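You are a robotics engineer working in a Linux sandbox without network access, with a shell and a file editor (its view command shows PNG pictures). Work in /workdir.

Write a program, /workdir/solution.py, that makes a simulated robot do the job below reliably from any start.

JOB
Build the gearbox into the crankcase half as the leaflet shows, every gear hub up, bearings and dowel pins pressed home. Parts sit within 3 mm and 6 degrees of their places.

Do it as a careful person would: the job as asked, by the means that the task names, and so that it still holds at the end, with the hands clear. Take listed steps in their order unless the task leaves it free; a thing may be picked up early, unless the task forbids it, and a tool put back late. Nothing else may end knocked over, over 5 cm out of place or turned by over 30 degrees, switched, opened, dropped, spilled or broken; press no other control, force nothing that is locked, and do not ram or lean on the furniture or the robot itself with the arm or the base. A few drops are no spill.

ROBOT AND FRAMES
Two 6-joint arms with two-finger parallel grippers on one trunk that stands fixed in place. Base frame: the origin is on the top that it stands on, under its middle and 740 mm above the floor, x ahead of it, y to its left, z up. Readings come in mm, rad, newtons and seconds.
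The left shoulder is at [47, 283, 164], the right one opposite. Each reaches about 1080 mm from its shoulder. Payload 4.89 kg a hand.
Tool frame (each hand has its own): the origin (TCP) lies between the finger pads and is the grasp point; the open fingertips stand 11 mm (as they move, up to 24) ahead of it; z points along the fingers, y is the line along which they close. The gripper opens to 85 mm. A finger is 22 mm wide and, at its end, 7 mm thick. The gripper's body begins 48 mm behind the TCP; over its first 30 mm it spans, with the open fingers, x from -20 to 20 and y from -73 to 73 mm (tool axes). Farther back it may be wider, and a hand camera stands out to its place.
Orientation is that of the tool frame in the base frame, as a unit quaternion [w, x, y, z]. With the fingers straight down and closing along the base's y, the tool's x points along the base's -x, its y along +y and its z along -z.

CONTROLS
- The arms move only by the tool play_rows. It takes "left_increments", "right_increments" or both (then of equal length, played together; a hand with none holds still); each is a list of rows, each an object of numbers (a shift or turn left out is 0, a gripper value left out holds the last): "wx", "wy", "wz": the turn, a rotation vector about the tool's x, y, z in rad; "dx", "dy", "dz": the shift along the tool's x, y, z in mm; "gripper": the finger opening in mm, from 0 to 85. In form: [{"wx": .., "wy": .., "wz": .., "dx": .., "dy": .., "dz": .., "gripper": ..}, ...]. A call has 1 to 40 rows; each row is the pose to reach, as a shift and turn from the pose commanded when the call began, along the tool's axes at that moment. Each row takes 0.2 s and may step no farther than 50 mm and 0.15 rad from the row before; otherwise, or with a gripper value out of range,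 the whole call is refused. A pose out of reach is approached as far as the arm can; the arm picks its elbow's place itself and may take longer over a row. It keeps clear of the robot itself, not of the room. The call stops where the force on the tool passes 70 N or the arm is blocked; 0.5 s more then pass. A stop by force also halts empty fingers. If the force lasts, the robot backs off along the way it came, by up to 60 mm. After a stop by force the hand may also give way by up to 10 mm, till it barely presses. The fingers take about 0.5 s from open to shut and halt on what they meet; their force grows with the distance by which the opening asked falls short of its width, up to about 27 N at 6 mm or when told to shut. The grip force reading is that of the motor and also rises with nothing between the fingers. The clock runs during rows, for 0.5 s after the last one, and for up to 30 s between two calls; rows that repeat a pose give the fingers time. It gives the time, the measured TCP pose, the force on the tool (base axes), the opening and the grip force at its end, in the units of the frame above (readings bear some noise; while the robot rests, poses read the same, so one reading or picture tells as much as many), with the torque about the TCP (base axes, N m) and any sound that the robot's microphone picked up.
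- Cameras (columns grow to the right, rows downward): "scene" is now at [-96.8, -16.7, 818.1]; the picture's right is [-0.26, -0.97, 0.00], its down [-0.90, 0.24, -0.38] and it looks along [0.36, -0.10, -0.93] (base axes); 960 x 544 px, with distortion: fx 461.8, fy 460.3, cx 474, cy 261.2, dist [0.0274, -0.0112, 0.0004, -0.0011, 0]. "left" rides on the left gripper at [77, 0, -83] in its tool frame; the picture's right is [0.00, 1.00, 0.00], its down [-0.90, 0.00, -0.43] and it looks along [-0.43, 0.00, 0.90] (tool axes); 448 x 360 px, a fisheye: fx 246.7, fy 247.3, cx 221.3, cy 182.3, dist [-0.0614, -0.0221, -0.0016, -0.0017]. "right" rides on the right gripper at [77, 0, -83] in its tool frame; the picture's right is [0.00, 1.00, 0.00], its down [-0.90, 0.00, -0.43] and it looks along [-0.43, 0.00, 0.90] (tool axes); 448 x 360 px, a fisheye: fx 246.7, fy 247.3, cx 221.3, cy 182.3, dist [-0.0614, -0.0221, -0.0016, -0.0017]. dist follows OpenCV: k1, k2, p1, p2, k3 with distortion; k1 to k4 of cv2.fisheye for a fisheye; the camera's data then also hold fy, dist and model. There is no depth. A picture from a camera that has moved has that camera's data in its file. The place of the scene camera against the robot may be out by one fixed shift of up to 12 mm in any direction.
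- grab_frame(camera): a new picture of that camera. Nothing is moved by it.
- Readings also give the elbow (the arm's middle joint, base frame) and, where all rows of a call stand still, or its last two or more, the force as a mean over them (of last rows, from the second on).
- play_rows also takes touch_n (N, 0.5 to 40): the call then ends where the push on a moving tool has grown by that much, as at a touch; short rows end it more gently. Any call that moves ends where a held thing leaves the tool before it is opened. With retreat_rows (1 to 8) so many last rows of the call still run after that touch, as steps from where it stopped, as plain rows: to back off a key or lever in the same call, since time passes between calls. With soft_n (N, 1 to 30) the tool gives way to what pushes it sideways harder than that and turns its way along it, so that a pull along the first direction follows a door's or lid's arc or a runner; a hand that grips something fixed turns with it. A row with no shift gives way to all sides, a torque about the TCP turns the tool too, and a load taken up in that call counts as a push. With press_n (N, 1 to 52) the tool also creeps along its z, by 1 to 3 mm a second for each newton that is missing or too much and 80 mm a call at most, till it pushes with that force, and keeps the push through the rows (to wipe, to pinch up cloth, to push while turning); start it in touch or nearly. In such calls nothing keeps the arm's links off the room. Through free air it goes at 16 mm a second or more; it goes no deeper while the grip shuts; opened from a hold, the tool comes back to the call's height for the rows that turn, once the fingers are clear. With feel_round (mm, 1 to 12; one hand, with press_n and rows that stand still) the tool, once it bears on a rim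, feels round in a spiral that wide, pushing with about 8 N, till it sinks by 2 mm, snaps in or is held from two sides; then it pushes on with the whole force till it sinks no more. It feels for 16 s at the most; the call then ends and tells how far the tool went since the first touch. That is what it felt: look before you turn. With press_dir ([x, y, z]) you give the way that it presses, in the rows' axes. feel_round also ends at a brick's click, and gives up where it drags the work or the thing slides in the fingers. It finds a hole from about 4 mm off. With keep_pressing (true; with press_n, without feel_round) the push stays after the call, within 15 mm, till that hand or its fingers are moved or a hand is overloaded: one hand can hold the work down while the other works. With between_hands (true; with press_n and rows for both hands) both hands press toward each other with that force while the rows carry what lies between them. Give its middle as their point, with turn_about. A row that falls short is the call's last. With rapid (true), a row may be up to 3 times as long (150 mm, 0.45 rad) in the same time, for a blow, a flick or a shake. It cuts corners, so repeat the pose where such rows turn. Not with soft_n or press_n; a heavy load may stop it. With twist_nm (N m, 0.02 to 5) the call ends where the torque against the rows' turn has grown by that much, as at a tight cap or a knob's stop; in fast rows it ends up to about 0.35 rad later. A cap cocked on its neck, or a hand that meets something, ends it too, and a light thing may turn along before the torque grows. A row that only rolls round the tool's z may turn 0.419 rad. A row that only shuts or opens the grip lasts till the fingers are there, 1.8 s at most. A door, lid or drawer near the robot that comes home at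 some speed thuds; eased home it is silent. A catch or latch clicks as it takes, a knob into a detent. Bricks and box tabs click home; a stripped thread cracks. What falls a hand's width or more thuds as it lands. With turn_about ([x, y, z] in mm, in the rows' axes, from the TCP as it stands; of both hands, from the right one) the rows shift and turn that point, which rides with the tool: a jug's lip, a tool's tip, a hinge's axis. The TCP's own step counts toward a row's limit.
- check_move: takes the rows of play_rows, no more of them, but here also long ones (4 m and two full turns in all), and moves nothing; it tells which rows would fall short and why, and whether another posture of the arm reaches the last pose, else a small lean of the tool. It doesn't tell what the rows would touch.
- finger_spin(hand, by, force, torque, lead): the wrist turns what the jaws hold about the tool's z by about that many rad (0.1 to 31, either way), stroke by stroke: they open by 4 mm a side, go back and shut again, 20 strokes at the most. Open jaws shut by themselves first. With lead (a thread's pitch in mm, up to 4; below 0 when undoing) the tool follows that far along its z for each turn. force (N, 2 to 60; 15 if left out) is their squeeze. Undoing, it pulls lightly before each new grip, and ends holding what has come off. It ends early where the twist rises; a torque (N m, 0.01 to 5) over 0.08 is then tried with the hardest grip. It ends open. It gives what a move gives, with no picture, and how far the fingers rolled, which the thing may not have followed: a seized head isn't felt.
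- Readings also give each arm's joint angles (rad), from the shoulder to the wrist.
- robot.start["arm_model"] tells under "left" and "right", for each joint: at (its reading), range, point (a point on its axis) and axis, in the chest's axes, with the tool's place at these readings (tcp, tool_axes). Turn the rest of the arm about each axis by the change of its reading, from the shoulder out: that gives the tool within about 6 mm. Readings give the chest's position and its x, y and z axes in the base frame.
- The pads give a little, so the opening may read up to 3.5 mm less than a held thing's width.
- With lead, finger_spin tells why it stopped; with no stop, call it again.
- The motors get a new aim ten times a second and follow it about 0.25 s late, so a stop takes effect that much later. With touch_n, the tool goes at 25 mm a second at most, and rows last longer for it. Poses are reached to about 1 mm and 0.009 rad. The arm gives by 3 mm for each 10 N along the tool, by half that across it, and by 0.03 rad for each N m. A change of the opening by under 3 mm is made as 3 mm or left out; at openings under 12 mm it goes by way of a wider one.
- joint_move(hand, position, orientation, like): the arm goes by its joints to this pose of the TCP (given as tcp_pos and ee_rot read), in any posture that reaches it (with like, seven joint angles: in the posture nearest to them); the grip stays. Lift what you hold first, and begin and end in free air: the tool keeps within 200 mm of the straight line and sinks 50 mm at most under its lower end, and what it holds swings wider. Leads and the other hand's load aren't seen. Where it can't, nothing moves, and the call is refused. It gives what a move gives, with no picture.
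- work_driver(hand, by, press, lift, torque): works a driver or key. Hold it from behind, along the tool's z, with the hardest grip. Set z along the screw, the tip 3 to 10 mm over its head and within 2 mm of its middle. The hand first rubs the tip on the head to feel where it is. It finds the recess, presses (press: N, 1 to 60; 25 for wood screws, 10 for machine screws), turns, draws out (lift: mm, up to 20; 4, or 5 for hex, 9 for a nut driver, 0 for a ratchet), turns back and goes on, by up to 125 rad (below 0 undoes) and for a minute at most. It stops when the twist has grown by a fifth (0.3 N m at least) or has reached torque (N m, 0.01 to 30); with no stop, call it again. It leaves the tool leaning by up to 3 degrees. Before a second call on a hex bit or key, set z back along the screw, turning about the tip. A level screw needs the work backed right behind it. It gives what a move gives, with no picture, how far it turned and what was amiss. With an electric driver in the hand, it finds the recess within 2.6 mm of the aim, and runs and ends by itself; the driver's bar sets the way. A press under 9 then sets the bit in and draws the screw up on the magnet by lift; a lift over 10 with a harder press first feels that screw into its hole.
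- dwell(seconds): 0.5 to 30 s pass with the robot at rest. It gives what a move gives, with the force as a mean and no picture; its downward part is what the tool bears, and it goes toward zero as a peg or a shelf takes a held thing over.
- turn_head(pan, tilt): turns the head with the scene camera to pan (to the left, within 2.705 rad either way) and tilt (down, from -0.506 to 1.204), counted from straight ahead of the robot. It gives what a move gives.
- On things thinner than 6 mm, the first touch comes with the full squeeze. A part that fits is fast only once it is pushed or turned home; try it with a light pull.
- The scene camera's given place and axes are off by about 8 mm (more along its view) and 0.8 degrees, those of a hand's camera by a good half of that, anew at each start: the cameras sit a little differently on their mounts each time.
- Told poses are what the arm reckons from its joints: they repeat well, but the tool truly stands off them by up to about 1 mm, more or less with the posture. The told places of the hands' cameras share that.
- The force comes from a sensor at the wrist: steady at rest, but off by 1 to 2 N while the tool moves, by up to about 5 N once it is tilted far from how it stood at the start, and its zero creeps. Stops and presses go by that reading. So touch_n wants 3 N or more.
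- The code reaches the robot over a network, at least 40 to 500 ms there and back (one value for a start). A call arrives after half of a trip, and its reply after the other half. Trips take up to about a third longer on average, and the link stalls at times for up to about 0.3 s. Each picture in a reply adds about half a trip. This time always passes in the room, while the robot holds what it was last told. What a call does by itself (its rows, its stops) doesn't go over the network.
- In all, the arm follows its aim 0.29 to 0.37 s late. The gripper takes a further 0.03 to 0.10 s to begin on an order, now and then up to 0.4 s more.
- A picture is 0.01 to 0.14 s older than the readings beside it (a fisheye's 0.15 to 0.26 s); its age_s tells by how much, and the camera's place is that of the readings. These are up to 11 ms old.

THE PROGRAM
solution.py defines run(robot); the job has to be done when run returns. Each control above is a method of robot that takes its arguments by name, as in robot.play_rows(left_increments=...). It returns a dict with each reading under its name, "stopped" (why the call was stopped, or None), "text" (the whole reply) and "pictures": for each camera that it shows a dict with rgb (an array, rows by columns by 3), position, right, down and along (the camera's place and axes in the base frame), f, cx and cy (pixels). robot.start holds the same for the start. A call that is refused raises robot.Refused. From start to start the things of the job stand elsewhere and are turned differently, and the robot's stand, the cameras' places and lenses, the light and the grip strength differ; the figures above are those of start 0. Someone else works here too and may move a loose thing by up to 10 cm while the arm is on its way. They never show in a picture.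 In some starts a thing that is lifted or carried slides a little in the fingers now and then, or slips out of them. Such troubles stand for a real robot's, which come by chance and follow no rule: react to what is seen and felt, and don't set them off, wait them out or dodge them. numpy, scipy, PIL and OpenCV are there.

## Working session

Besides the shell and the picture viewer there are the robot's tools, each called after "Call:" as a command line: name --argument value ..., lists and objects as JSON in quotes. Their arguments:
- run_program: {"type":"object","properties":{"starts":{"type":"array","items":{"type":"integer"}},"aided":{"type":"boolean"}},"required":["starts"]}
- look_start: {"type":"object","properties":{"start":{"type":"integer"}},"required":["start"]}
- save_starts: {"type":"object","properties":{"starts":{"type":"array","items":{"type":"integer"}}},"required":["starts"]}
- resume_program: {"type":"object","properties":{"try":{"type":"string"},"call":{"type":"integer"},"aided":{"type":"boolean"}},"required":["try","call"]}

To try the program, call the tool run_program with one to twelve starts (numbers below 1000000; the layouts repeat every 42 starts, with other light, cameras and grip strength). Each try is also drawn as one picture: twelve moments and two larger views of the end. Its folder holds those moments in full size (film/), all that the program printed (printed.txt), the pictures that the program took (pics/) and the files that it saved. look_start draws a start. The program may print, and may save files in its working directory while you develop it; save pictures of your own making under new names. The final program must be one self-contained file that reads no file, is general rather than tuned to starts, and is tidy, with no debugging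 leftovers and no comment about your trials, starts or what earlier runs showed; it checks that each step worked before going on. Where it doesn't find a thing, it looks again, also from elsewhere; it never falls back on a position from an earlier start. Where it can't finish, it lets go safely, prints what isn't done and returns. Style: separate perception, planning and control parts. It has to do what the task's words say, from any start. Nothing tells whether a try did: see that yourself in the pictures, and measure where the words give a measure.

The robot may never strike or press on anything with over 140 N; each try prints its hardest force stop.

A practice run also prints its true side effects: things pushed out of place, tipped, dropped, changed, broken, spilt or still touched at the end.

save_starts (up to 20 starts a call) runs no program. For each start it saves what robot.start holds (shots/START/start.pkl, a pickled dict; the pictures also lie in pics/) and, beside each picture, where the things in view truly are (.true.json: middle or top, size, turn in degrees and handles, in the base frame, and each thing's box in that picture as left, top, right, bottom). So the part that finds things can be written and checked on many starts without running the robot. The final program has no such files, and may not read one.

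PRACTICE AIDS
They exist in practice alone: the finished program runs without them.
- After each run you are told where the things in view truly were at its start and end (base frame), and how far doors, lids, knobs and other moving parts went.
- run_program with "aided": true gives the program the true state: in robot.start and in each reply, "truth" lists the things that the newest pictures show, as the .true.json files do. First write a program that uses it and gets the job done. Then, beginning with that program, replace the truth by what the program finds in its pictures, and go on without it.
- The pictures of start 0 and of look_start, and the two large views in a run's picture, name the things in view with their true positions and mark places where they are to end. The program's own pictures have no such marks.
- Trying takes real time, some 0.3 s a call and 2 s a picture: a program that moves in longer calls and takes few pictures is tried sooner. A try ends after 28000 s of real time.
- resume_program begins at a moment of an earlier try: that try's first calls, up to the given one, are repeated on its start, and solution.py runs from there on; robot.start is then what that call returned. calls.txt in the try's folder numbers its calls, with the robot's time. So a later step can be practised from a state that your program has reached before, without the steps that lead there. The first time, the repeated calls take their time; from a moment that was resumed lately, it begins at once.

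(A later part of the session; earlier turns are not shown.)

```bash
cd /workdir && cat src/e_fallen.py && grep -h "DROP\|examine\|pinch\|trying again\|GAVE\|VERDICT\|Traceback\|!!" runs/032_start125/log.txt | grep -v "left the tool\|stock"; ls runs/032_start125
```

```text
# ---- parts that have fallen, and may lie any way up

def strokes(part, eye):
    """Short strokes along the edges and teeth of a part that the eye can see: their middles and their directions."""
    kind, eye = part.kind, part.pose.inverse().apply(eye)
    ring, across = circle(1.0, 28), np.cross(UP, eye) / np.hypot(*eye[:2])
    round_it, above = np.cross(UP, ring), eye[2] > kind.height / 2
    found = [(kind.bore * ring + above * kind.height * UP, round_it)] * bool(kind.bore)
    for radius, low, high in kind.slices:
        if kind.family == "gear" and low == 0:
            found += [((radius - 1.2) * ring + z * UP, ring) for z in (low, high)]
            found += [(radius * ring + z * UP, UP + 0 * ring) for z in (low + 3, high - 3)]
        else:
            found += [(radius * ring + z * UP, round_it) for z in (low, high)]
        heights = np.arange(low + 1, high, 2.5)[:, None]
        found += [(side * radius * across + heights * UP, UP + 0 * heights) for side in (-1, 1)]
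    if kind.jaws:
        outline = blade_outline(kind)[2:-2] + above * FORK_BLADE * UP
        found.append((outline, np.gradient(outline, axis=0) / 3))
    points, ways = (np.vstack(each) for each in zip(*found))
    sight = points + (eye - points) / norm(eye - points)[:, None] * np.array([1.5, 4, 8, 14, 22])[:, None, None]
    hidden = np.any([(norm(sight[..., :2]) < radius - 0.3) & (low < sight[..., 2]) & (sight[..., 2] < high)
                     for radius, low, high in kind.slices], axis=(0, 1))
    return part.pose.apply(points[~hidden]), ways[~hidden] @ part.pose.R.T


def edge_fit(picture, part, shifts, step):
    """How well a part's strokes run along the edges in a picture, for each of these shifts of it."""
    points, ways = strokes(part, picture.pose.p)
    pixels = picture.project(points)
    x, y = (picture.project(points + ways) - pixels).T
    pattern = np.stack([y * y - x * x, -2 * x * y], -1) / (np.hypot(x, y)[:, None] + 1e-6)
    offsets = picture.project(part.middle + shifts) - picture.project(part.middle)
    places = (offsets.reshape(-1, 1, 2) + pixels).astype(np.float32)
    found = cv2.remap(picture.grains[step > 2], places, None, cv2.INTER_LINEAR).reshape(len(places), -1)
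    return (found @ pattern.ravel().astype(np.float32)).reshape(shifts.shape[:2]) / norm(pattern).sum()


def match_views(pictures, part, reach, step):
    """The part, shifted any way within reach to where it fits all pictures best. Fine steps heed its colour too."""
    shifts = np.vstack([Grid((0, 0), reach, step, z).points() for z in np.arange(-reach, reach + 0.1, step)])
    total = -0.05 * shortfall(part.bottom + shifts[..., 2], -1)
    for picture in pictures:
        total += edge_fit(picture, part, shifts, step) / len(pictures)
        if step < 2:
            fit = colour_fit(picture, part, 1.7 * reach, step)
            cells = (picture.onto_level(part.middle + shifts, part.middle[2]) - part.middle)[..., :2] / step
            total += 0.5 * cv2.remap(fit, np.float32(cells + len(fit) // 2), None, cv2.INTER_LINEAR) / len(pictures)
    best = np.unravel_index(np.argmax(total), total.shape)
    return replace(part, pose=part.pose.moved(shifts[best]), score=float(total[best]))


def tumbled(kind, middle, R):
    return Part(kind, Pose(middle - R @ kind.centre, R), askew=True)


def polish(pictures, part, angle, reach, step):
    """The part, turned in steps of this angle and shifted, till it fits the pictures no better."""
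    part = match_views(pictures, part, reach, step)
    turns = [rot(axis, sign * angle) for axis in range(2 + bool(part.kind.jaws)) for sign in (-1, 1)]
    for _ in range(4):
        tries = [match_views(pictures, tumbled(part.kind, part.middle, part.pose.R @ turn), reach, step) for turn in turns]
        best = max(tries, key=lambda each: each.score)
        if best.score <= part.score:
            break
        part = best
    return part


def flipped(part):
    """The part the other way up, with its widest piece in the same place."""
    _, _, low, high = max(part.kind.pieces, key=lambda piece: piece[1])
    return replace(part, pose=part.pose @ Pose((low + high) * UP, rot(0, np.pi)))


def suspects(pictures, room, kind, spot, count):
    """Points round a spot, clear of all that is known, where the pictures show this kind's colour; the plainest first."""
    points = np.vstack([Grid(spot, 130, 6.0, z).points() for z in range(8, 100, 6)])
    span, shows = Part(kind, None).span, []
    known = [hull for part in room.parts() for hull in part.hulls(2.0)] + room.solids()
    for picture in pictures:
        colour = picture.colours["metal" if kind.colour == "silver" else kind.colour]
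        if kind.family == "bearing":        # on edge it shows little but steel
            colour = colour + 0.3 * picture.colours["metal"]
        if kind.family == "gear":           # teeth show as fine detail
            bright = picture.shades[..., 0]
            colour = colour * (0.3 + 2 * ramp(np.abs(blur(bright, 0.6) - blur(bright, 1.6)), 0.01, 0.05))
        size = 0.5 * span / picture.pixel_size(at_height(spot, 0))
        fresh = colour * picture.usable * (1 - 0.6 * picture.covered(known))
        shows.append(picture.sample(blur(fresh, size) - 0.5 * blur(fresh, 2.5 * size), points))
    free = room.things_gap((points[..., None, :], np.zeros(1)))
    values = np.mean(shows, axis=0) * ((free > 2) & (free < span + 5)) / (1 + norm(points - spot) / 200)
    found = []
    while len(found) < count and values.max() > 0.02:
        found.append(points.reshape(-1, 3)[np.argmax(values)])
        values[np.abs(points - found[-1]).max(-1) < 20] = 0
    return found


def plausible(room, part):
    """The part with its score lowered if it would reach into something or hang in the air, or is not believed."""
    gaps = room.things_gap((part.filling()[:, None], np.zeros(1)))
    doubt = 3 * np.mean(gaps < -2) + 0.02 * np.clip(gaps.min() - 4, 0, 8) + 0.3 * (not believed(room, part))
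    return replace(part, score=part.score - doubt)


def locate(pictures, room, kind, spot):
    """The best match near a spot for a part that may lie any way up, from several views; None if there is none."""
    count = 24 if kind.jaws else 50
    attitudes = rot(2, np.arange(count) * 2.4) @ rot(1, np.arccos(1 - (np.arange(count) + 0.5) / count))
    if kind.jaws:
        attitudes = (attitudes[:, None] @ rot(2, TURNS[::2])).reshape(-1, 3, 3)
    best = lambda parts, count: sorted(parts, key=lambda part: -plausible(room, part).score)[:count]
    parts = []
    for point in suspects(pictures, room, kind, spot, 3 if kind.jaws else 14):
        tries = [match_views(pictures, tumbled(kind, point, R), 15, 2.5) for R in attitudes]
        parts += sorted(tries, key=lambda part: -part.score)[:6 if kind.jaws else 3]
    parts = best([polish(pictures, part, 12 * DEG, 5, 1.25) for part in best(parts, 12)], 2)
    parts = [polish(pictures, each, 7 * DEG, 4, 1.0) for part in parts for each in (part, flipped(part))]
    for part in best(parts, 1):
        rivals = [polish(pictures, tumbled(rival, part.middle, part.pose.R), 7 * DEG, 6, 1.0) for rival in KINDS
                  if rival is not kind and (rival.family, rival.colour) == (kind.family, kind.colour)]
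        if all(rival.score < part.score + 0.05 for rival in rivals):
            return plausible(room, polish(pictures, part, 3 * DEG, 2.1, 0.7))
    return None


def settled(room, part):
    """A fallen part as one that lies in the usual way, if it does."""
    kind, (x, y, rise) = part.kind, part.pose.R[:, 2]
    lying = kind in (DRUM, DOWEL) and abs(rise) < 0.5
    usual = resting(kind, part.middle, np.arctan2(y, x) if lying else part.pose.yaw, lying)
    alone = room.bare_round(part.middle) > part.span        # then it has nothing to lean on
    flush = abs(part.middle[2] - usual.middle[2]) < 2
    if kind.misfit(rise) < (35 if alone else 6 * flush) * DEG or kind is DOWEL and alone:
        return replace(usual, score=0.7, pixel=1.0)
    return part


def stray_patches(picture, room, kind):
    """Places on the table where a picture shows a kind's colour and no part is known to lie."""
    colour = "metal" if kind.colour == "silver" or kind.family == "bearing" else kind.colour
    return [middle for middle, size, area in patches(picture, room, colour, room.loose, 3.6)
            if area > 6 * kind.radius and size < 150]
the smallest black gear has slipped out; trying again
   examine XSbl [116.7 241.1   0. ] -> (np.float64(0.82), [60.0, 265.0, 9.0], 3) err [-0.3  1.1  0. ] 0 pics 20 28 cpu 64
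   DROP XSbl [-65.6  83.3  57.9]
the smallest black gear has slipped out; trying again
   examine XSbl [-65.4  80.3   0. ] -> (np.float64(0.79), [-61.0, 81.0, 10.0], 9) err [-0.4  1.2 -0.5] 0 pics 30 34 cpu 34
GAVE UP the smallest black gear is out of reach
VERDICT ['XSbl:[-61.2  56.  -25.5] 0 -53.0', 'XLsi:[ 224.9 -288.5  -25.5] 0 -61.0', 'smbl:[-132.2  209.   -42.5] 0 -119.0', 'lasi:[-120.1  -25.5  -42.5] 0 103.0', 'wish:[  19.7 -181.8  -53. ] 0 -107.0', 'labl:[157.8  59.  -59.5] 0 -159.0', 'smsi:[  99.9 -285.5  -59.5] 0 134.0', 'nash:[ 113.7 -141.6  -70. ] 0 84.0', 'XLbl:[203.8 267.  -76.5] 0 -91.0', 'XSsi:[ -63.1 -155.5  -76.5] 0 -10.0', 'shdr:[-15.7 184.4 -23. ] 0 86.0', 'smba:[145.8 -33.  -95. ] 0 -103.0', 'laba:[197.9 -51.5 -95. ] 0 -179.0', 'dopi:[  3.7  66.  -45. ] 90 -63.0', 'dopi:[  4.1 240.6 -45. ] 90 -63.0']
calls.txt
events.pkl
film
film.png
job_0.pkl
log.txt
lost_49.pkl
lost_81.pkl
pics
printed.txt
shots.pkl
solution.py
```

```bash
cd /workdir && cat src/a_base.py | sed -n 1,377p
```

```text
"""Build the gearbox into the crankcase half, in the order of the leaflet.

Lengths are in mm and angles in rad, in the base frame unless noted.
The file has five parts: models, perception, planning, control and the job itself.
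"""
from contextlib import suppress
from dataclasses import dataclass, replace
from functools import cached_property
from itertools import takewhile

import cv2
import numpy as np
from scipy.optimize import least_squares
from scipy.sparse.csgraph import dijkstra
from scipy.spatial.transform import Rotation

# ======================================================================================
# Models: geometry, the parts and the crankcase
# ======================================================================================

HANDS = ("left", "right")
UP = np.array([0.0, 0.0, 1.0])
DOWN = np.diag([-1.0, 1.0, -1.0])       # fingers down, camera toward -x
DEG = np.pi / 180
TURNS = np.arange(0, 360, 10) * DEG


class Trouble(Exception):
    """A step did not work; the text says why."""


class Slipped(Trouble):
    """A part has left the fingers, about at this place."""

    def __init__(self, kind, place):
        super().__init__(f"the {kind.name} has slipped out")
        self.lost = (kind, place)


class Elsewhere(Trouble):
    """A part does not lie as the plan took it to."""


class Misjudged(Trouble):
    """A part did not feel as it looked."""


class Blocked(Trouble):
    """An arm did not get where it was sent."""


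class NoWay(Trouble):
    """There is no route for an arm."""


class Stuck(Trouble):
    """A part is on its shaft or in its hole, but not home."""


def rot(axis, angle):
    """Rotation matrices about a coordinate axis, for any array of angles."""
    angle = np.asarray(angle, float)
    matrix = np.zeros(angle.shape + (3, 3))
    i, j = (axis + 1) % 3, (axis + 2) % 3
    matrix[..., axis, axis] = 1
    matrix[..., i, i] = matrix[..., j, j] = np.cos(angle)
    matrix[..., j, i] = np.sin(angle)
    matrix[..., i, j] = -np.sin(angle)
    return matrix


def to_rotvec(matrix):
    return Rotation.from_matrix(matrix).as_rotvec()


def from_rotvec(vector):
    return Rotation.from_rotvec(vector).as_matrix()


def norm(vector):
    return np.linalg.norm(vector, axis=-1)


def wrap(angle, period=2 * np.pi):
    return (angle + period / 2) % period - period / 2


def shortfall(gap, wanted):
    return np.maximum(wanted - gap, 0)


def heading(angle):
    """Level unit vectors at these angles."""
    angle = np.asarray(angle, float)
    return np.stack([np.cos(angle), np.sin(angle), 0 * angle], -1)


def at_height(point, z):
    return np.array([point[0], point[1], z], float)


def circle(radius, count=36):
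    return radius * heading(np.arange(count) * 2 * np.pi / count)


@dataclass
class Pose:
    """A place and a turn; both may carry leading array dimensions."""
    p: np.ndarray
    R: np.ndarray

    def __matmul__(self, other):
        return Pose(self.p + (self.R @ other.p[..., None])[..., 0], self.R @ other.R)

    def __getitem__(self, index):
        return Pose(self.p[index], self.R[index])

    def inverse(self):
        back = np.swapaxes(self.R, -1, -2)
        return Pose(-(back @ self.p[..., None])[..., 0], back)

    def apply(self, points):
        return np.asarray(points, float) @ self.R.T + self.p

    def moved(self, shift):
        return Pose(self.p + shift, self.R)

    def toward(self, other, share):
        turn = from_rotvec(share * to_rotvec(self.R.T @ other.R))
        return Pose(self.p + share * (other.p - self.p), self.R @ turn)

    @property
    def yaw(self):
        return np.arctan2(self.R[..., 1, 0], self.R[..., 0, 0])


def level_pose(x, y, yaw=0.0, z=0.0):
    return Pose(np.array([x, y, z], float), rot(2, yaw))


class Grid:
    """A level square raster: columns run along x and rows along y."""

    def __init__(self, middle, half, step, z=0.0):
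        self.step, self.z = step, z
        counts = np.ceil(np.broadcast_to(half, 2) / step).astype(int)
        self.origin = np.asarray(middle, float)[:2] - counts * step
        self.shape = (2 * counts[1] + 1, 2 * counts[0] + 1)

    def points(self):
        rows, columns = np.indices(self.shape)
        return np.stack([self.origin[0] + columns * self.step, self.origin[1] + rows * self.step,
                         np.full(self.shape, self.z)], -1)

    def widened(self, cells):
        counts = np.array(self.shape[::-1]) // 2
        return Grid(self.place(*counts), (counts + cells - 0.5) * self.step, self.step, self.z)

    def place(self, column, row):
        return self.origin + np.array([column, row]) * self.step

    def paint(self, shapes, count):
        """Paint (label, outline) pairs one over the other. Returns a soft mask for each of the labels 1 to count."""
        fine = 3
        image = np.zeros((self.shape[0] * fine, self.shape[1] * fine), np.uint8)
        for label, outline in shapes:
            cells = (outline[:, :2] - self.origin) / self.step * fine + (fine - 1) / 2
            cv2.fillPoly(image, [np.round(cells * 16).astype(np.int32)], label, shift=4)
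        return [cv2.resize((image == label).astype(np.float32), self.shape[::-1], interpolation=cv2.INTER_AREA)
                for label in range(1, count + 1)]


# The crankcase's frame lies on the table between the shafts, x toward the drum's socket.
THIN, THICK, RAIL, SOCKET = (0.0, 26.25), (0.0, -26.25), (46.0, 0.0), (75.6, 0.0)
DOWEL_HOLES = ((0.0, 83.2), (0.0, -91.4))
BOLT_HOLES = ((-56.6, -12.92), (-48.52, 43.68), (44.89, 60.08), (92.66, 28.5),
              (100.96, -21.19), (56.76, -57.44), (-43.51, -66.45))
RIM_CIRCLES = ((0.0, 28.5, 51.2), (0.2, -27.7, 58.5), (75.7, 0.0, 33.2))
RIM_Z, RIM_WIDTH, CASE_FLOOR = 48.5, 5.3, 22.0
SHAFT_TOP, SHOULDER, RAIL_TOP, SOCKET_TOP = 108.5, 94.0, 94.0, 35.0
CASE_MIDDLE = (22.0, -4.0, RIM_Z)
BASE_PLATE = ((-42, -110, -10), (70, 104, 16))


def rim_outline(inset=0.0):
    """The rim's outer edge in the crankcase's frame: the hull of three circles."""
    normals = circle(1.0, 72)[:, :2]
    circles = np.array(RIM_CIRCLES)
    chosen = circles[np.argmax(normals @ circles[:, :2].T + circles[:, 2], axis=1)]
    return chosen[:, :2] + normals * (chosen[:, 2:] - inset)


@dataclass(frozen=True)
class Kind:
    """A sort of part. Its frame lies at its foot, z up its axis, x toward a fork's jaws."""
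    name: str
    family: str
    colour: str
    slices: tuple       # (radius, from z, to z) of the round pieces
    bore: float         # radius of the hole along the axis
    grip: float         # width between the pads
    grip_z: float       # height of the fingertips over its foot when it is taken upright
    period: int = 0     # degrees of turn after which it looks the same; 0 if it is round
    jaws: float = 0.0   # inner radius of a fork's jaws

    @property
    def radius(self):
        return max(piece[0] for piece in self.slices)

    @property
    def height(self):
        return max(piece[2] for piece in self.slices)

    @property
    def centre(self):
        return np.array([24.0 if self.jaws else 0.0, 0.0, self.height / 2])

    @property
    def pieces(self):
        """The cylinders that it is about made of, as (x, radius, from z, to z)."""
        blade = [(x, radius, 0, FORK_BLADE) for x, radius in ((16, 7), (27, 7), (FORK_REACH - 2, self.jaws + 5))]
        return [(0, *piece) for piece in self.slices] + blade * bool(self.jaws)

    def misfit(self, rise):
        """How far from a usual way of lying it is with its axis rising so steeply."""
        rise = np.clip(rise, -1, 1)
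        upright = np.arccos(np.abs(rise) if self.family in ("bearing", "dowel") else rise)
        return np.minimum(upright, np.arcsin(np.abs(rise))) if self.family in ("drum", "dowel") else upright

    @property
    def taken_by_hub(self):
        return self.family == "gear" and self.grip_z >= self.slices[0][2]


FORK_REACH, FORK_BLADE = 53.0, 4.0


def blade_outline(kind):
    """The outline of a fork's blade, from its boss round its jaws and back."""
    outer = kind.jaws + 5.3
    arc = lambda size, first, last: size * heading(np.linspace(first, last, 10)) + [FORK_REACH, 0, 0]
    half = np.vstack([np.linspace([0, 6, 0], [30, 6, 0], 10), arc(outer, np.pi - np.arcsin(6 / outer), 80 * DEG),
                      arc(kind.jaws, 80 * DEG, np.pi)])
    return np.vstack([half, half[::-1] * [1, -1, 1]])


def gear(size, colour, diameter):
    hub, bore = (11.0, 7.7) if colour == "black" else (15.0, 10.2)
    # Fingertips that rest on the face keep a gear from tipping. One with no face to speak of is taken by its teeth.
    grip, grip_z = (2 * hub, 10.0) if diameter > 2 * hub + 10 else (diameter - 2.5, 2.0)
    return Kind(f"{size} {colour} gear", "gear", colour, ((diameter / 2, 0, 10), (hub, 10, 17)), bore, grip, grip_z)


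BLACK_GEARS = [gear(size, "black", diameter) for size, diameter in
               (("smallest", 27.5), ("small", 38.0), ("large", 47.0), ("largest", 55.0))]
SILVER_GEARS = [gear(size, "silver", diameter) for size, diameter in
                (("largest", 80.0), ("large", 69.5), ("small", 61.0), ("smallest", 52.5))]
WIDE_FORK = Kind("wide shift fork", "fork", "orange", ((8.7, 0, 16),), 5.3, 17.3, 5.5, 360, 15.9)
NARROW_FORK = Kind("narrow shift fork", "fork", "yellow", ((8.7, 0, 16),), 5.3, 17.3, 5.5, 360, 11.7)
DRUM = Kind("shift drum", "drum", "black", ((6, 0, 12), (16, 12, 64), (13.5, 64, 70)), 0.0, 32.0, 40.0, 60)
SMALL_BEARING = Kind("small ball bearing", "bearing", "orange", ((16, 0, 10),), 6.0, 32.0, 2.5)
LARGE_BEARING = Kind("large ball bearing", "bearing", "blue", ((20, 0, 12),), 8.5, 40.0, 2.5)
DOWEL = Kind("dowel pin", "dowel", "yellow", ((5, 0, 20),), 0.0, 10.0, 13.0)
BLOCK = Kind("wooden block", "block", "orange", ((22, 0, 14),), 6.0, 34.0, 4.0, 90)
KINDS = BLACK_GEARS + SILVER_GEARS + [WIDE_FORK, NARROW_FORK, DRUM, SMALL_BEARING, LARGE_BEARING, DOWEL, BLOCK]


@dataclass(frozen=True)
class Step:
    """One part's place in the crankcase: heights are those of the part's foot."""
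    kind: Kind
    place: tuple
    entry: float        # where it meets its shaft or hole
    seat: float         # where it is home
    toward: tuple = None  # the shaft that a fork's jaws go round

    @property
    def yaw(self):
        return np.arctan2(*np.subtract(self.toward, self.place)[::-1]) if self.toward else 0.0

    @property
    def top(self):
        return self.seat + self.kind.height

    @property
    def pressed(self):
        return self.kind.family in ("bearing", "dowel")


def gear_pair(level):
    return [Step(gears[level], shaft, SHAFT_TOP, 26.0 + 17 * level)
            for gears, shaft in ((BLACK_GEARS, THIN), (SILVER_GEARS, THICK))]


LEAFLET = (gear_pair(0) + gear_pair(1) + [Step(WIDE_FORK, RAIL, RAIL_TOP, 53.0, THICK)]
           + gear_pair(2) + [Step(NARROW_FORK, RAIL, RAIL_TOP, 70.0, THIN)] + gear_pair(3)
           + [Step(DRUM, SOCKET, SOCKET_TOP, 23.0),
              Step(SMALL_BEARING, THIN, SHAFT_TOP, 95.0), Step(LARGE_BEARING, THICK, SHAFT_TOP, 95.0)]
           + [Step(DOWEL, hole, RIM_Z, 40.0) for hole in DOWEL_HOLES])


@dataclass(eq=False)
class Part:
    """A part as it was found."""
    kind: Kind
    pose: Pose
    score: float = 1.0  # how well it matched
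    pixel: float = 0.0  # mm to a pixel where it was seen
    askew: bool = False  # fallen upside down, on edge or onto something

    @property
    def lying(self):
        """Whether it is a drum or dowel on its side."""
        return abs(self.pose.R[2, 2]) < 0.5 and not self.askew

    @property
    def shows_yaw(self):
        return self.lying or self.kind.period > 0

    @property
    def sure(self):
        """Whether it was seen well enough to leave no doubt."""
        least = {"gear": 0.68, "dowel": 0.68, "drum": 0.6}.get(self.kind.family, 0.45)
        return self.pixel < 2.0 and self.score > (0.68 if self.askew else least)

    @property
    def yaw(self):
        """Where a fork's jaws point, or the top of a lying part."""
        return np.arctan2(self.pose.R[1, 2], self.pose.R[0, 2]) if self.lying else self.pose.yaw

    @property
    def middle(self):
        return self.pose.apply(self.kind.centre)

    @property
    def span(self):
        """About how far it reaches from its middle."""
        return 36.0 if self.kind.jaws or self.kind is DRUM else self.kind.radius

    def columns(self):
        """Upright cylinders (x, y, radius, top) that enclose it."""
        kind = self.kind
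        if self.lying:
            count = int(kind.height / kind.radius) + 1
            along = np.linspace(0.6 * kind.radius, kind.height - 0.6 * kind.radius, count)
            return [(*self.pose.apply([0, 0, z])[:2], 1.2 * kind.radius, 2 * kind.radius) for z in along]
        sine, cosine, found = np.hypot(*self.pose.R[:2, 2]), abs(self.pose.R[2, 2]), []
        for along, radius, low, high in kind.pieces:
            (x, y, z), half = self.pose.apply([along, 0, (low + high) / 2]), (high - low) / 2
            found.append((x, y, radius + sine * half, z + sine * radius + cosine * half))
        return found

    def hulls(self, margin=0.0):
        """The corners of its pieces."""
        return [self.pose.apply(np.vstack([circle(radius + margin, 16) + [x, 0, z] for z in (low - margin, high + margin)]))
                for x, radius, low, high in self.kind.pieces]

    def filling(self):
        """Points that fill it."""
        points = np.vstack([Grid(self.kind.centre, 42, 3.0, z).points() for z in np.arange(1, self.kind.height, 2.5)])
        points = self.pose.apply(points)
        return points[self.distance(points) < -0.5]

    @property
    def bottom(self):
        return np.vstack(self.hulls())[:, 2].min()

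    def distance(self, points):
        """How far points are outside it."""
        x, y, z = np.moveaxis(self.pose.inverse().apply(points), -1, 0)
        return np.min([prism_distance(np.hypot(x - along, y) - radius, np.maximum(low - z, z - high))
                       for along, radius, low, high in self.kind.pieces], axis=0)


def lying_pose(kind, middle, yaw):
    """A drum or dowel on its side, its axis pointing along yaw."""
    return Pose(at_height(middle, kind.radius) - heading(yaw) * kind.height / 2, rot(2, yaw) @ rot(1, np.pi / 2))
```

```bash
cd /workdir && cat src/b_robot.py
```

```text
# ======================================================================================
# Models: the robot and the room
# ======================================================================================

SHOULDER_AT = np.array([60.0, 420.0, 164.0])    # the left arm; the right one is its mirror image
MIRROR = np.diag([1.0, -1.0, 1.0])
UPPER_ARM, FOREARM, SIDE_OFFSET, WRIST, HAND_LENGTH = 425.0, 392.0, 134.0, 100.0, 242.0
JOINT_LOW = np.array([-2.917, -1.608, 0.3, -1.102, 0.37, -2.934])      # short of the stops and of stretched postures
JOINT_HIGH = np.array([2.917, 1.905, 2.757, 4.715, 2.77, 2.934])
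CAMERA_IN_TOOL = Pose(np.array([77.0, 0.0, -83.0]),
                      np.array([[0, 1, 0], [-0.9026, 0, -0.4305], [-0.4305, 0, 0.9026]]).T)
MAST = (((0, 0, 0), (0, 0, 8), 50), ((-5, 0, 100), (-165, 0, 850), 20), ((-120, 0, 830), (-120, 0, 850), 70))
MAST_PLATE = ((-110, -27, 45), (62, 27, 102))
LEAFLET_HALF, LEAFLET_SLOPE = 210.0, 1.98     # half its width, and how steeply its sheet rises from its foot
ARM_GAP, MAST_GAP, ROOM_GAP = 25.0, 14.0, 20.0      # what an arm keeps from either arm, the mast and the furniture
TRAVEL_FLOOR = 72.0                           # hands travel above the tallest loose part, wherever it may stand
CARRY_FLOOR = 32.0                            # loads are carried lower, so that they do not fall far if they slip


def other(hand):
    return HANDS[1 - HANDS.index(hand)]


def fingertip(width):
    """How far the fingertips stand ahead of the TCP at this opening."""
    return np.sqrt(57.5 ** 2 - (width / 2 - 5.7) ** 2) - 33


def posture_of(hand, pose):
    """The arm's posture for a tool pose: (swing, wrist out, wrist up, pitch, wrist turn, tool turn)."""
    p, R = (pose.p @ MIRROR, MIRROR @ pose.R @ MIRROR) if hand == "right" else (pose.p, pose.R)
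    d = p - HAND_LENGTH * R[..., 2] - SHOULDER_AT
    out = np.sqrt(np.maximum(d[..., 0] ** 2 + d[..., 1] ** 2 - SIDE_OFFSET ** 2, 0.0))
    swing = wrap(-np.arctan2(d[..., 1], d[..., 0]) - np.arctan2(SIDE_OFFSET, out))
    rest = rot(2, swing) @ R @ DOWN
    pitch = np.arctan2(rest[..., 0, 2], rest[..., 2, 2])
    posture = np.stack([swing, out - WRIST * np.cos(pitch), d[..., 2] + WRIST * np.sin(pitch), pitch,
                        np.arccos(np.clip(rest[..., 1, 2], -1, 1)),
                        np.arctan2(rest[..., 1, 0], rest[..., 1, 1])], -1)
    return np.where((out > 0)[..., None], posture, [0, 0, 0, 0, 0, 0])


def joints_of(posture):
    swing, out, up, pitch, wrist, tool = np.moveaxis(posture, -1, 0)
    bend = (out ** 2 + up ** 2 - UPPER_ARM ** 2 - FOREARM ** 2) / (2 * UPPER_ARM * FOREARM)
    elbow = np.arccos(np.clip(bend, -1, 1))
    lift = np.arctan2(out, up) - np.arctan2(FOREARM * np.sin(elbow), UPPER_ARM + FOREARM * np.cos(elbow))
    return np.stack([swing, lift, elbow, lift + elbow - pitch, wrist, tool], -1)


def reach_gap(posture):
    """Ample where the joints are within their ranges; else below zero, the more so the farther out they are."""
    joints = joints_of(posture)
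    spare = np.minimum(joints - JOINT_LOW, JOINT_HIGH - joints).min(-1)
    return np.where(spare > 0, 99.0, 200 * spare - 20)


class Body:
    """An arm in one or many postures: its tool's pose and its links as capsules."""

    def __init__(self, hand, posture):
        swing, lift, elbow, _, wrist, tool = np.moveaxis(joints_of(posture), -1, 0)
        pitch, turn = posture[..., 3], rot(2, -swing)
        flip = MIRROR if hand == "right" else np.eye(3)
        side = turn[..., 1] @ flip
        along = lambda a: (np.sin(a)[..., None] * turn[..., 0] + np.cos(a)[..., None] * UP) @ flip
        upper, fore, link = along(lift), along(lift + elbow), along(pitch + np.pi / 2)
        R = flip @ turn @ rot(1, pitch) @ rot(0, wrist - np.pi / 2) @ rot(2, tool) @ DOWN @ flip
        base = SHOULDER_AT @ flip + 0 * side
        joint = base + UPPER_ARM * upper - 7 * side
        first = joint + FOREARM * fore
        second = first - 127 * side
        third = second + WRIST * link
        self.tool = Pose(third + HAND_LENGTH * R[..., 2], R)
        at = lambda *point: self.tool.p + R @ np.array(point, float)
        self.links = [
            (base - 160 * UP, base + 20 * UP, 60), (base - 38 * side, base - 158 * side, 60),
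            (base - 138 * side, base - 138 * side + 400 * upper, 50), (joint - 20 * side, joint - 140 * side, 55),
            (joint + 10 * fore, joint + 390 * fore, 38), (first + 20 * side, first - 120 * side, 40),
            (second - 10 * link, second + 110 * link, 40), (at(0, 0, -262), at(0, 0, -100), 39),
            (at(45, 0, -105), at(85, 0, -98), 18), (at(-40, 0, -100), at(-40, 0, -105), 22),
            (at(0, -58, -80), at(0, 58, -80), 18), (at(0, -58, -42), at(0, 58, -42), 16),
            (at(0, -48, 0), at(0, 48, 0), 11)]

    def balls(self, first, last=13):
        """Some of the links as rows of balls: centres and radii."""
        counts = (3, 3, 9, 3, 11, 4, 4, 6, 3, 1, 5, 5, 5)
        centres, radii = [], []
        for (start, end, radius), count in list(zip(self.links, counts))[first:last]:
            centres += [start + share * (end - start) for share in np.linspace(0, 1, count)]
            radii += [radius] * count
        return np.stack(centres, -2), np.array(radii, float)


def hand_balls(width):
    """The gripper in detail, as balls (x, y, z, radius) in the tool's frame."""
    half, tip, balls = width / 2, fingertip(width), []
    for side in (-1, 1):
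        for x in (-10, -5, 0, 5, 10):
            balls += [(x, side * (half + out), tip - back, 1) for out, back in
                      ((1, 1), (6, 1), (12, 6), (1, 12), (12, 14), (12, 24), (1, 24), (1, 36))]
        for share in np.linspace(0, 1, 4):
            y, z = (half + 20) * (1 - share) + 60 * share, (tip - 44) * (1 - share) - 66 * share
            balls += [(x, side * y, z, 10) for x in (-9, 9)]
        balls += [(x, side * (half + 14), tip - 33, 7) for x in (-7, 7)]
        balls += [(0, side * 55, -50, 19)] * bool(width > 50)
    balls += [(x, y, -58, 10) for x in (-18, 0, 18) for y in (-28, -14, 0, 14, 28)]
    balls += [(0, 0, -100, 39), (0, 0, -140, 39), (85, 0, -98, 21), (58, 0, -105, 18), (0, 0, -200, 41),
              (-44, -9, -97, 15), (-44, 9, -97, 15), (-44, 0, -112, 19)]
    return np.array(balls, float)


def finger_balls(tool, width):
    """Balls that cover the fingers in the hand camera's picture: centres and radii."""
    balls = hand_balls(width)
    balls = balls[balls[:, 2] > -70]
    balls[:, 1] += 3 * np.sign(balls[:, 1]) * (balls[:, 2] > -40)
    return tool.apply(balls[:, :3]), balls[:, 3] + 3


def mast_balls():
    """The mast and the arms' feet as balls that cover them in a picture: centres and radii."""
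    balls = [(0, 0, z, 54) for z in (0, 25)] + [(x, 0, z, 34) for x in range(-100, 55, 15) for z in (70, 95)]
    balls += [(-5 - 160 * share, 0, 100 + 750 * share, 24) for share in np.linspace(0, 0.7, 24)]
    foot = [(0, 0, z, 68) for z in (60, 100, 140, 184)] + [(x, y, 10, 14) for x, y, _ in circle(64, 30)]
    foot += [(x, y, 26, 34) for x, y, _ in circle(42, 12)]
    balls += [(SHOULDER_AT[0] + x, side * SHOULDER_AT[1] + y, z, radius) for x, y, z, radius in foot for side in (-1, 1)]
    balls = np.array(balls, float)
    return balls[:, :3], balls[:, 3]


def part_balls(part):
    """A held part as balls; its pose is given in the tool's frame."""
    kind = part.kind
    ring = circle(kind.radius - 4, 12)
    points = np.vstack([ring + z * UP for z in np.arange(4, kind.height, 12)])
    if kind.jaws:
        points = np.vstack([points, [(x, y, 4) for x, y in ((20, 0), (35, 0), (52, 17), (52, -17))]])
    return np.c_[part.pose.apply(points), np.full(len(points), 4.0)]


def hand_and_load(tool, width, held=None):
    """The gripper and what it holds as balls in the room: centres and radii."""
    balls = hand_balls(width) if held is None else np.vstack([hand_balls(width), part_balls(held)])
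    return tool.p[..., None, :] + balls[:, :3] @ np.swapaxes(tool.R, -1, -2), balls[:, 3]


def lowest(balls):
    centres, radii = balls
    return (centres[..., 2] - radii).min(-1)


def capsule_gap(balls, capsules):
    """The least distance between balls and capsules; both may vary from posture to posture."""
    centres, radii = balls
    gap = np.inf
    for start, end, radius in capsules:
        start = np.asarray(start, float)[..., None, :]
        axis, offset = np.asarray(end, float)[..., None, :] - start, centres - start
        share = np.clip(np.sum(offset * axis, -1) / np.sum(axis * axis, -1), 0, 1)
        gap = np.minimum(gap, (norm(offset - share[..., None] * axis) - radii).min(-1) - radius)
    return gap


def foot_gap(balls):
    """How far balls are outside the bulge round either arm's foot, which the robot lets no hand enter."""
    centres, radii = balls
    out = np.hypot(centres[..., 0] - SHOULDER_AT[0], np.abs(centres[..., 1]) - SHOULDER_AT[1])
    return (np.hypot(np.maximum(out - 50, 0), centres[..., 2] - 55) - radii).min(-1) - 51


def box_distance(points, low, high):
    outside = np.maximum(np.subtract(low, points), np.subtract(points, high))
    return norm(np.maximum(outside, 0)) + np.minimum(outside.max(-1), 0)


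def prism_distance(sideways, above):
    return np.where((sideways > 0) & (above > 0), np.hypot(sideways, above), np.maximum(sideways, above))


class Room:
    """What stands round the robot. The furniture is fixed against the crankcase."""

    WALLS = (((440, -2000, -900), (900, 2000, 2000)),           # behind the table
             ((-2000, 775, -900), (900, 1200, 2000)),           # to the left
             ((-2000, 370, -900), (-340, 1200, 240)))           # tool cabinet
    FURNITURE = WALLS + (((-2000, 370, -900), (-620, 1200, 520)),   # tool box on the cabinet
                         ((-70, -1500, -50), (240, -470, 35)),      # parts of the neighbouring job
                         ((-70, -1500, -50), (240, -740, 110)),
                         ((215, -1500, -50), (440, -650, 280)))     # its leaflet
    OUTLINE = Grid((20, 0), 200, 1.0)

    def __init__(self, case):
        self.case = case
        self.leaflet_from_case = level_pose(215, -15)   # until it is found, it counts as wide and near
        self.leaflet_half = 280.0
        self.loose = []                                 # parts on the table
        self.doubted = []                               # sightings that came to nothing
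        self.built = []                                 # steps that are done
        inside = (self.OUTLINE.paint([(1, rim_outline())], 1)[0] > 0.5).astype(np.uint8)
        self.rim = (cv2.distanceTransform(1 - inside, cv2.DIST_L2, 0) - cv2.distanceTransform(inside, cv2.DIST_L2, 0))

    @property
    def leaflet(self):
        """The pose of the middle of the leaflet's foot."""
        return self.case @ self.leaflet_from_case

    def safe_height(self, point):
        """The height from which a hand over this point is free to go its way."""
        x, y, _ = self.case.inverse().apply(point)
        return SHAFT_TOP + 10 if -60 < x < 130 and abs(y) < 65 else TRAVEL_FLOOR + 3

    def seat(self, step, z=None, turn=0.0):
        """The pose of a step's part over its place, its foot at height z."""
        z = step.seat if z is None else z
        turn = np.asarray(turn, float)
        place = self.case.apply(at_height(step.place, z))
        return Pose(place + np.zeros(turn.shape + (3,)), rot(2, self.case.yaw + step.yaw + turn))

    def table_grid(self, step):
        return Grid(self.case.apply([40, 150, 0]), (410, 640), step, 8.0)

    def on_table(self, points):
        """Which points are on the part of the table that belongs to this job."""
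        x, y, _ = np.moveaxis(self.case.inverse().apply(points), -1, 0)
        return (x > -355) & (x < 425) & (y < 760) & ((y > -485) | (x < -70))

    def solids(self):
        """The crankcase and the leaflet as convex pieces, each given by its corners."""
        prism = lambda outline, top: np.vstack([np.c_[outline[:, :2], np.full(len(outline), z)] for z in (0, top)])
        pieces = [prism(rim_outline(-3), RIM_Z), prism(np.array([(-42, -110), (-42, 104), (70, 104), (70, -110)]), 16)]
        pieces += [prism(circle(radius, 12)[:, :2] + place, top) for place, radius, top in
                   ((THIN, 28, SHAFT_TOP), (THICK, 30, SHAFT_TOP), (RAIL, 9, RAIL_TOP), (SOCKET, 16, RAIL_TOP),
                    (DOWEL_HOLES[0], 10, 62), (DOWEL_HOLES[1], 10, 62))]
        tent = [(x, side * (self.leaflet_half + 6), z) for side in (-1, 1) for x, z in ((-8, 0), (134, 270), (200, 0))]
        return [self.case.apply(piece) for piece in pieces] + [self.leaflet.apply(tent)]

    def parts(self):
        return self.loose + [Part(step.kind, self.seat(step)) for step in self.built]

    def columns(self, skip=None):
        posts = [(THIN, 7.5, SHOULDER), (THIN, 6, SHAFT_TOP), (THICK, 10, SHOULDER), (THICK, 8.5, SHAFT_TOP),
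                 (THIN, 13, 26), (THICK, 16, 26), (RAIL, 5, RAIL_TOP), (SOCKET, 13, SOCKET_TOP)]
        posts += [(hole, 7, RIM_Z) for hole in BOLT_HOLES] + [(hole, 9.5, RIM_Z) for hole in DOWEL_HOLES]
        found = [(*self.case.apply(at_height(place, 0))[:2], radius, top) for place, radius, top in posts]
        for part in self.parts():
            if part is not skip:
                found += part.columns()
        return np.array(found)

    def bare_round(self, points, skip=None):
        """How far the table is bare round points on it."""
        local = self.case.inverse().apply(points) * [1, 1, 0]
        gaps = [norm(points[..., :2] - (x, y)) - radius for x, y, radius, _ in self.columns(skip)]
        gaps += [norm(local[..., :2] - (x, y)) - radius for x, y, radius in RIM_CIRCLES]
        return np.min(gaps + [box_distance(local, *BASE_PLATE), self.leaflet_distance(points * [1, 1, 0])], axis=0)

    def leaflet_distance(self, points):
        x, y, z = np.moveaxis(self.leaflet.inverse().apply(points), -1, 0)
        face = np.maximum(0.45 * z - 0.89 * x, z - 270)
        return prism_distance(np.abs(y) - self.leaflet_half, face)

    def furniture_gap(self, balls):
        centres, radii = balls
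        local = self.case.inverse().apply(centres)
        gaps = [box_distance(local, low, high) for low, high in self.FURNITURE]
        gaps += [self.leaflet_distance(centres), centres[..., 2], box_distance(centres, *MAST_PLATE) + 8]
        return (np.min(gaps, axis=0) - radii).min(-1)

    def things_gap(self, balls, skip=None):
        """The least distance of balls from the table and what stands on it."""
        centres, radii = balls
        gaps = np.minimum(centres[..., 2], self.leaflet_distance(centres) - 4)
        low = centres[..., 2] - radii < SHAFT_TOP + 40
        if low.any():
            points = centres[low]
            local = self.case.inverse().apply(points)
            cells = np.clip(np.round(local[:, :2] - self.OUTLINE.origin), 0, len(self.rim) - 1).astype(int)
            wall = self.rim[cells[:, 1], cells[:, 0]]
            near = np.min([prism_distance(np.maximum(wall, -wall - RIM_WIDTH), points[:, 2] - RIM_Z),
                           prism_distance(wall, points[:, 2] - CASE_FLOOR),
                           box_distance(local, *BASE_PLATE),
                           box_distance(points, *MAST_PLATE) - 5], axis=0)
            least, most = points.min(0) - 60, points.max(0) + 60
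            for x, y, radius, top in self.columns(skip):
                if least[0] < x + radius and x - radius < most[0] and least[1] < y + radius and y - radius < most[1]:
                    sideways = np.hypot(points[:, 0] - x, points[:, 1] - y) - radius
                    near = np.minimum(near, prism_distance(sideways, points[:, 2] - top))
            gaps[low] = np.minimum(gaps[low], near)
        return (gaps - radii).min(-1)

    def hand_gap(self, tool, width, held=None, skip=None):
        """The room to spare for the gripper and its load."""
        centres, radii = hand_and_load(tool, width, held)
        local = self.case.inverse().apply(centres)
        walls = [(box_distance(local, low, high) - radii).min(-1) - 10 for low, high in self.WALLS]
        return np.min([self.things_gap((centres, radii), skip), foot_gap(hand_and_load(tool, width)), *walls], axis=0)

    def arm_gap(self, hand, posture, idle=None):
        """The arm's room to spare from itself, the mast, the furniture and the other arm (given its posture)."""
        body = Body(hand, posture)
        far, wrists = body.balls(5), body.balls(1, 7)
        gaps = [reach_gap(posture),
                capsule_gap(far, body.links[:3]) - ARM_GAP,
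                capsule_gap(body.balls(4, 5), body.links[:2]) - ARM_GAP,
                capsule_gap(body.balls(8), body.links[4:5]) - ARM_GAP,
                capsule_gap(body.balls(1), MAST) - MAST_GAP,
                self.furniture_gap(wrists) - ROOM_GAP,
                self.furniture_gap(body.balls(7, 10)) - 4,
                self.things_gap(body.balls(2, 7)) - 15,
                self.arms_gap(hand, body.balls(1), idle)]
        return np.min(gaps, axis=0)

    @staticmethod
    def arms_gap(hand, balls, idle):
        links = Body(other(hand), np.array([0, 300, 300, 0, 1.5, 0.]) if idle is None else idle).links
        return capsule_gap(balls, links[:1] if idle is None else links) - ARM_GAP
```

```bash
cd /workdir && cat src/g_control.py; cat k7.py; cat kk.sh; cat pics.py; cat lg.sh
```

```text
# ======================================================================================
# Control
# ======================================================================================

ROW_KEYS = ("dx", "dy", "dz", "wx", "wy", "wz")
GIVE = np.array([0.15, 0.15, 0.3])      # mm that the arm bends for each newton, along the tool's axes


def eased(count):
    """Shares of a way, row by row, that start and end gently."""
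    speeds = np.minimum(np.arange(1, count + 1), np.arange(count, 0, -1)).clip(0, 3)
    return np.cumsum(speeds) / speeds.sum()


class Arm:
    """One arm: its readings, the pose that it is aiming at, and its moves."""

    def __init__(self, robot, hand):
        self.robot, self.hand = robot, hand
        self.mount = np.zeros(6)        # its camera's error
        self.held = None                # the part in its fingers, in the tool's frame
        self.snaps = 0                  # how often a push fit was heard to go home
        self.blocked = None             # the posture in which it was last stopped on a route
        self.zero = np.zeros(3)
        self.read(robot.start)
        self.aim = self.pose

    def read(self, reply):
        w, x, y, z = reply[f"{self.hand}_ee_rot"]
        self.pose = Pose(np.array(reply[f"{self.hand}_tcp_pos"], float), Rotation.from_quat([x, y, z, w]).as_matrix())
        self.force = np.array(reply[f"{self.hand}_force"], float)
        self.width = reply[f"{self.hand}_width"]
        self.snaps += "snap" in str(reply.get("heard"))

    @property
    def posture(self):
        return posture_of(self.hand, self.aim)

    @property
    def push(self):
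        """The force on the tool since the last tare."""
        return self.force - self.zero

    def tare(self):
        self.zero = self.force

    # ---- moves

    def send(self, poses, grip, options):
        """One call with a row for each pose. Returns why it was stopped, if it was."""
        steps = [self.aim.inverse() @ pose for pose in poses]
        rows = [dict(zip(ROW_KEYS, map(float, np.r_[step.p, to_rotvec(step.R)]))) for step in steps]
        if grip is not None:
            rows[0]["gripper"] = float(grip)
        try:
            reply = self.robot.play_rows(**{f"{self.hand}_increments": rows}, **options)
        except self.robot.Refused as refusal:
            raise Trouble(f"a move of the {self.hand} arm was refused: {refusal}")
        self.read(reply)
        if any("out of reach" in key for key in reply):
            self.aim = self.pose
            raise Blocked(f"the {self.hand} arm fell short")
        return reply["stopped"]

    def play(self, poses, grip=None, **options):
        """Go through these poses, one a row. Returns False if a touch or anything else cut the way short."""
        poses, restarts = list(poses), 0
        while poses:
            batch = poses[:(len(poses) - 1) % 40 + 1]       # a long way pauses early, not close to its end
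            batch = list(takewhile(lambda pose: norm(to_rotvec(self.aim.R.T @ pose.R)) < 2.8, batch))
            stopped = self.send(batch, grip, options)
            done, self.aim = self.where_stopped([self.aim] + batch) if stopped else (len(batch), batch[-1])
            if self.held and self.width < (3 if self.held.askew else self.held.kind.grip - 3):
                kind, self.held = self.held.kind, None
                raise Slipped(kind, self.pose.p)
            poses = poses[done:]
            if stopped:
                # The robot also stops where the fingertips leave a thing that they only rested on.
                if "left the tool" not in stopped or restarts > 2:
                    return False
                poses, restarts = [self.aim.toward(poses[0], 0.5)] + poses, restarts + 1
        return True

    def where_stopped(self, way):
        """How many rows of a way were done, and the aim: on that way, as far beyond the tool as the arm has given."""
        place = self.pose.p - self.pose.R @ (self.pose.R.T @ self.push * GIVE)
        dense = [(row, a.toward(b, share)) for row, (a, b) in enumerate(zip(way, way[1:]))
                 for share in np.linspace(0, 1, 6)]
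        row, nearest = min(dense, key=lambda each: norm(each[1].p - place)
                           + 100 * norm(to_rotvec(each[1].R.T @ self.pose.R)))
        return row, nearest if norm(nearest.p - place) < 2.5 else Pose(place, self.pose.R)

    def line(self, goal, step=30.0, grip=None, **options):
        """Go straight to a pose, by at most so many mm a row."""
        length = max(norm(goal.p - self.aim.p), norm(to_rotvec(self.aim.R.T @ goal.R)) * step / 0.1)
        count = int(length / step) + 1
        shares = np.arange(1, count + 1) / count if step < 6 else eased(count + 2 * (length > 8))
        return self.play([self.aim.toward(goal, share) for share in shares], grip, **options)

    def shift(self, by, step=30.0, grip=None, **options):
        return self.line(self.aim.moved(by), step, grip, **options)

    def rise(self, lift, slant=0.0):
        self.play(hover(self.aim, share * lift, slant) for share in eased(int(lift / 20) + 3))

    def follow(self, legs, grip=None):
        """Go along a route, slowing between its legs. If it is stopped, it goes back a little and raises Blocked."""
        poses = [self.aim]
        for leg in legs:
            tools = Body(self.hand, leg).tool
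            turns = Rotation.from_matrix(np.swapaxes(tools.R[:-1], 1, 2) @ tools.R[1:]).magnitude()
            efforts = np.max([norm(np.diff(tools.p, axis=0)) / 46, turns / 0.14,
                              np.abs(np.diff(joints_of(leg), axis=0)).max(1) / 0.2], axis=0)
            efforts = np.r_[0, np.cumsum(efforts + 1e-9)]
            count = int(efforts[-1] / (0.7 if self.held else 1.0)) + 3
            rows = eased(count) * efforts[-1]
            if self.held and len(legs) > 1 and leg is legs[-1]:     # a load does not linger over the crankcase
                rows = np.linspace(0, efforts[-1], int(efforts[-1]) + 2)[1:]
            tools = Body(self.hand, np.stack([np.interp(rows, efforts, values) for values in leg.T], -1)).tool
            poses += [tools[row] for row in range(len(rows))]
        self.tare()
        with suppress(Blocked):
            if self.play(poses[1:], grip):
                self.aim = self.aim.toward(self.pose, 0.3)      # so that errors in the reckoned aim do not add up
                return
        self.blocked, row = self.posture, self.where_stopped(poses)[0]
        self.play(poses[row::-1][:3])
        raise Blocked(f"the {self.hand} arm was stopped on its way")

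    def settle(self, goal):
        """Bring the measured pose to the goal."""
        for _ in range(2):
            miss = Pose(goal.p - self.pose.p, goal.R @ self.pose.R.T)
            if norm(miss.p) < 0.3 and norm(to_rotvec(miss.R)) < 0.008:
                break
            self.line(Pose(self.aim.p + miss.p, miss.R @ self.aim.R))

    def set_grip(self, width):
        self.play([self.aim] * 2, width)

    def let_go(self, spare):
        self.held = None
        self.set_grip(min(self.width + spare, 85.0))

    # ---- work by touch

    @property
    def foot(self):
        """The height of the held part's foot."""
        return (self.pose @ self.held.pose).p[2]

    @property
    def tips(self):
        """The height of the upright hand's fingertips."""
        return self.pose.p[2] - fingertip(self.width)

    def sink(self, foot, limit, step=2.0):
        """Lower the held part to this height unless it takes more than limit newtons. True if it got there."""
        self.shift((foot - (self.aim @ self.held.pose).p[2]) * UP, step, touch_n=limit)
        return self.foot < foot + 1.5

    def lean(self, force):
        """Bear down with about this force."""
        self.shift((self.push[2] - force) * GIVE[2] * UP, 1.5)

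    def yield_sideways(self, gain):
        self.shift(np.clip(self.push * [gain, gain, 0], -2, 2))

    def tap(self, spot):
        """Lift the held part over a spot and set it down lightly. Returns how far above the spot the tool stops."""
        way = [at_height(self.aim.p, spot[2] + 2.5)] + [spot + z * UP for z in np.arange(2.5, -4, -1.2)]
        self.play([Pose(point, self.aim.R) for point in way], touch_n=4)
        return self.pose.p[2] - spot[2]

    def tap_round(self):
        """Tap in widening rings for a place where the held part sinks deeper, and stay at the deepest."""
        centre = at_height(self.aim.p, self.pose.p[2])
        for ring in (circle(1.4, 6), circle(2.8, 11)):
            rises = []
            for spot in centre + ring:
                rises.append(self.tap(spot))
                if rises[-1] < -0.5:
                    return
            if np.median(rises) > 0.9:
                break
        self.tap(centre)

    def thread(self, foot):
        """Work the held part down to this height, onto a shaft or into a hole. True if it got there."""
        blocked, tries = [], 0
        while tries < 6 and len(blocked) < 14:
            if self.sink(foot, 10 if tries < 3 else 15):
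                if norm(self.push[:2]) > 2:
                    self.yield_sideways(0.17)
                return True
            self.lean(9 if tries < 3 else 14)
            tries = sum(abs(level - self.foot) < 0.6 for level in blocked) + 1
            blocked.append(self.foot)
            if tries % 3 and norm(self.push[:2]) > 1.3:
                self.yield_sideways(0.25)
            else:
                self.tap_round()
        return False

    def swing_home(self, seat):
        """Lower a fork on its rail, and sweep its jaws to and fro on the hub till they slip past it."""
        start = self.aim.R
        self.sink(seat + 10, 8, 5.0)
        for angle in np.r_[0:2, 2:-3:-1, -3:5, 5:-7:-1]:
            if norm(self.push[:2]) > 2:
                self.yield_sideways(0.15)
            self.line(Pose(self.aim.p, rot(2, angle * DEG) @ start), 2.0)
            self.sink(seat, 6, 1.5)
            if self.foot < seat + 3:
                return True
            self.lean(4.0)
        return False

    def press(self, force):
        """Bear down on what lies under the fingertips, harder and harder."""
        for _ in range(6):
            if self.push[2] > force - 4:
                break
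            self.lean(force)
from k4 import *
C=cases()
F={**pickle.load(open('k4_0.pkl','rb')),**pickle.load(open('k4_18.pkl','rb'))}
for i in map(int,sys.argv[1:]):
    if not F.get(i): continue
    c=C[i]; room,hp,t=prep(c); f=F[i]; f.kind=K[f.kind.name]; j=c['job']; t0=time.process_time()
    u=settled(room,f); room.loose.append(f); m=j.planner.righting_move(f,[])
    tl=lambda R:round(np.arccos(R[2,2].clip(-1,1))/DEG)
    print(i,short(f.kind),c['truth']['tilt'],(t-room.case.p).round().astype(int).tolist(),'askew' if u.askew else 'usual',m and (m.hand,round(m.cost,1),m.widths,'slant',m.slant,'hand',180-tl(m.grasp.R),'->',180-tl((m.goal@m.held.pose.inverse()).R),'part',tl(m.goal.R),'gap',round(float(room.hand_gap(m.grasp,m.widths[1],skip=f)),1)),round(time.process_time()-t0),'s',flush=True)
export OMP_NUM_THREADS=1; (python ${1:-k3.py} $(seq 0 17) > o1.txt 2>&1 &  python ${1:-k3.py} $(seq 18 34) > o2.txt 2>&1; wait); cat o1.txt o2.txt
import sys,glob,cv2,numpy as np
from data import sheet,label
d='runs/'+sys.argv[1]; f=sorted(glob.glob(d+'/pics/*.png'),key=lambda f:int(f.split('/')[-1].split('_')[0]))
lo,hi=int(sys.argv[2]),int(sys.argv[3]); f=[x for x in f if lo<=int(x.split('/')[-1].split('_')[0])<=hi]
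print(len(f))
sheet([label(cv2.resize((255*(cv2.imread(x)/255)**0.7).astype(np.uint8),(448,360)),x.split('/')[-1]) for x in f[:16]],4)
#!/bin/bash
grep -v "^      \[.*[0-9]  *$\|^      \[.*pic\|TOUCH *$\|^dumped" runs/$1/log.txt | cut -c1-${2:-260}
```

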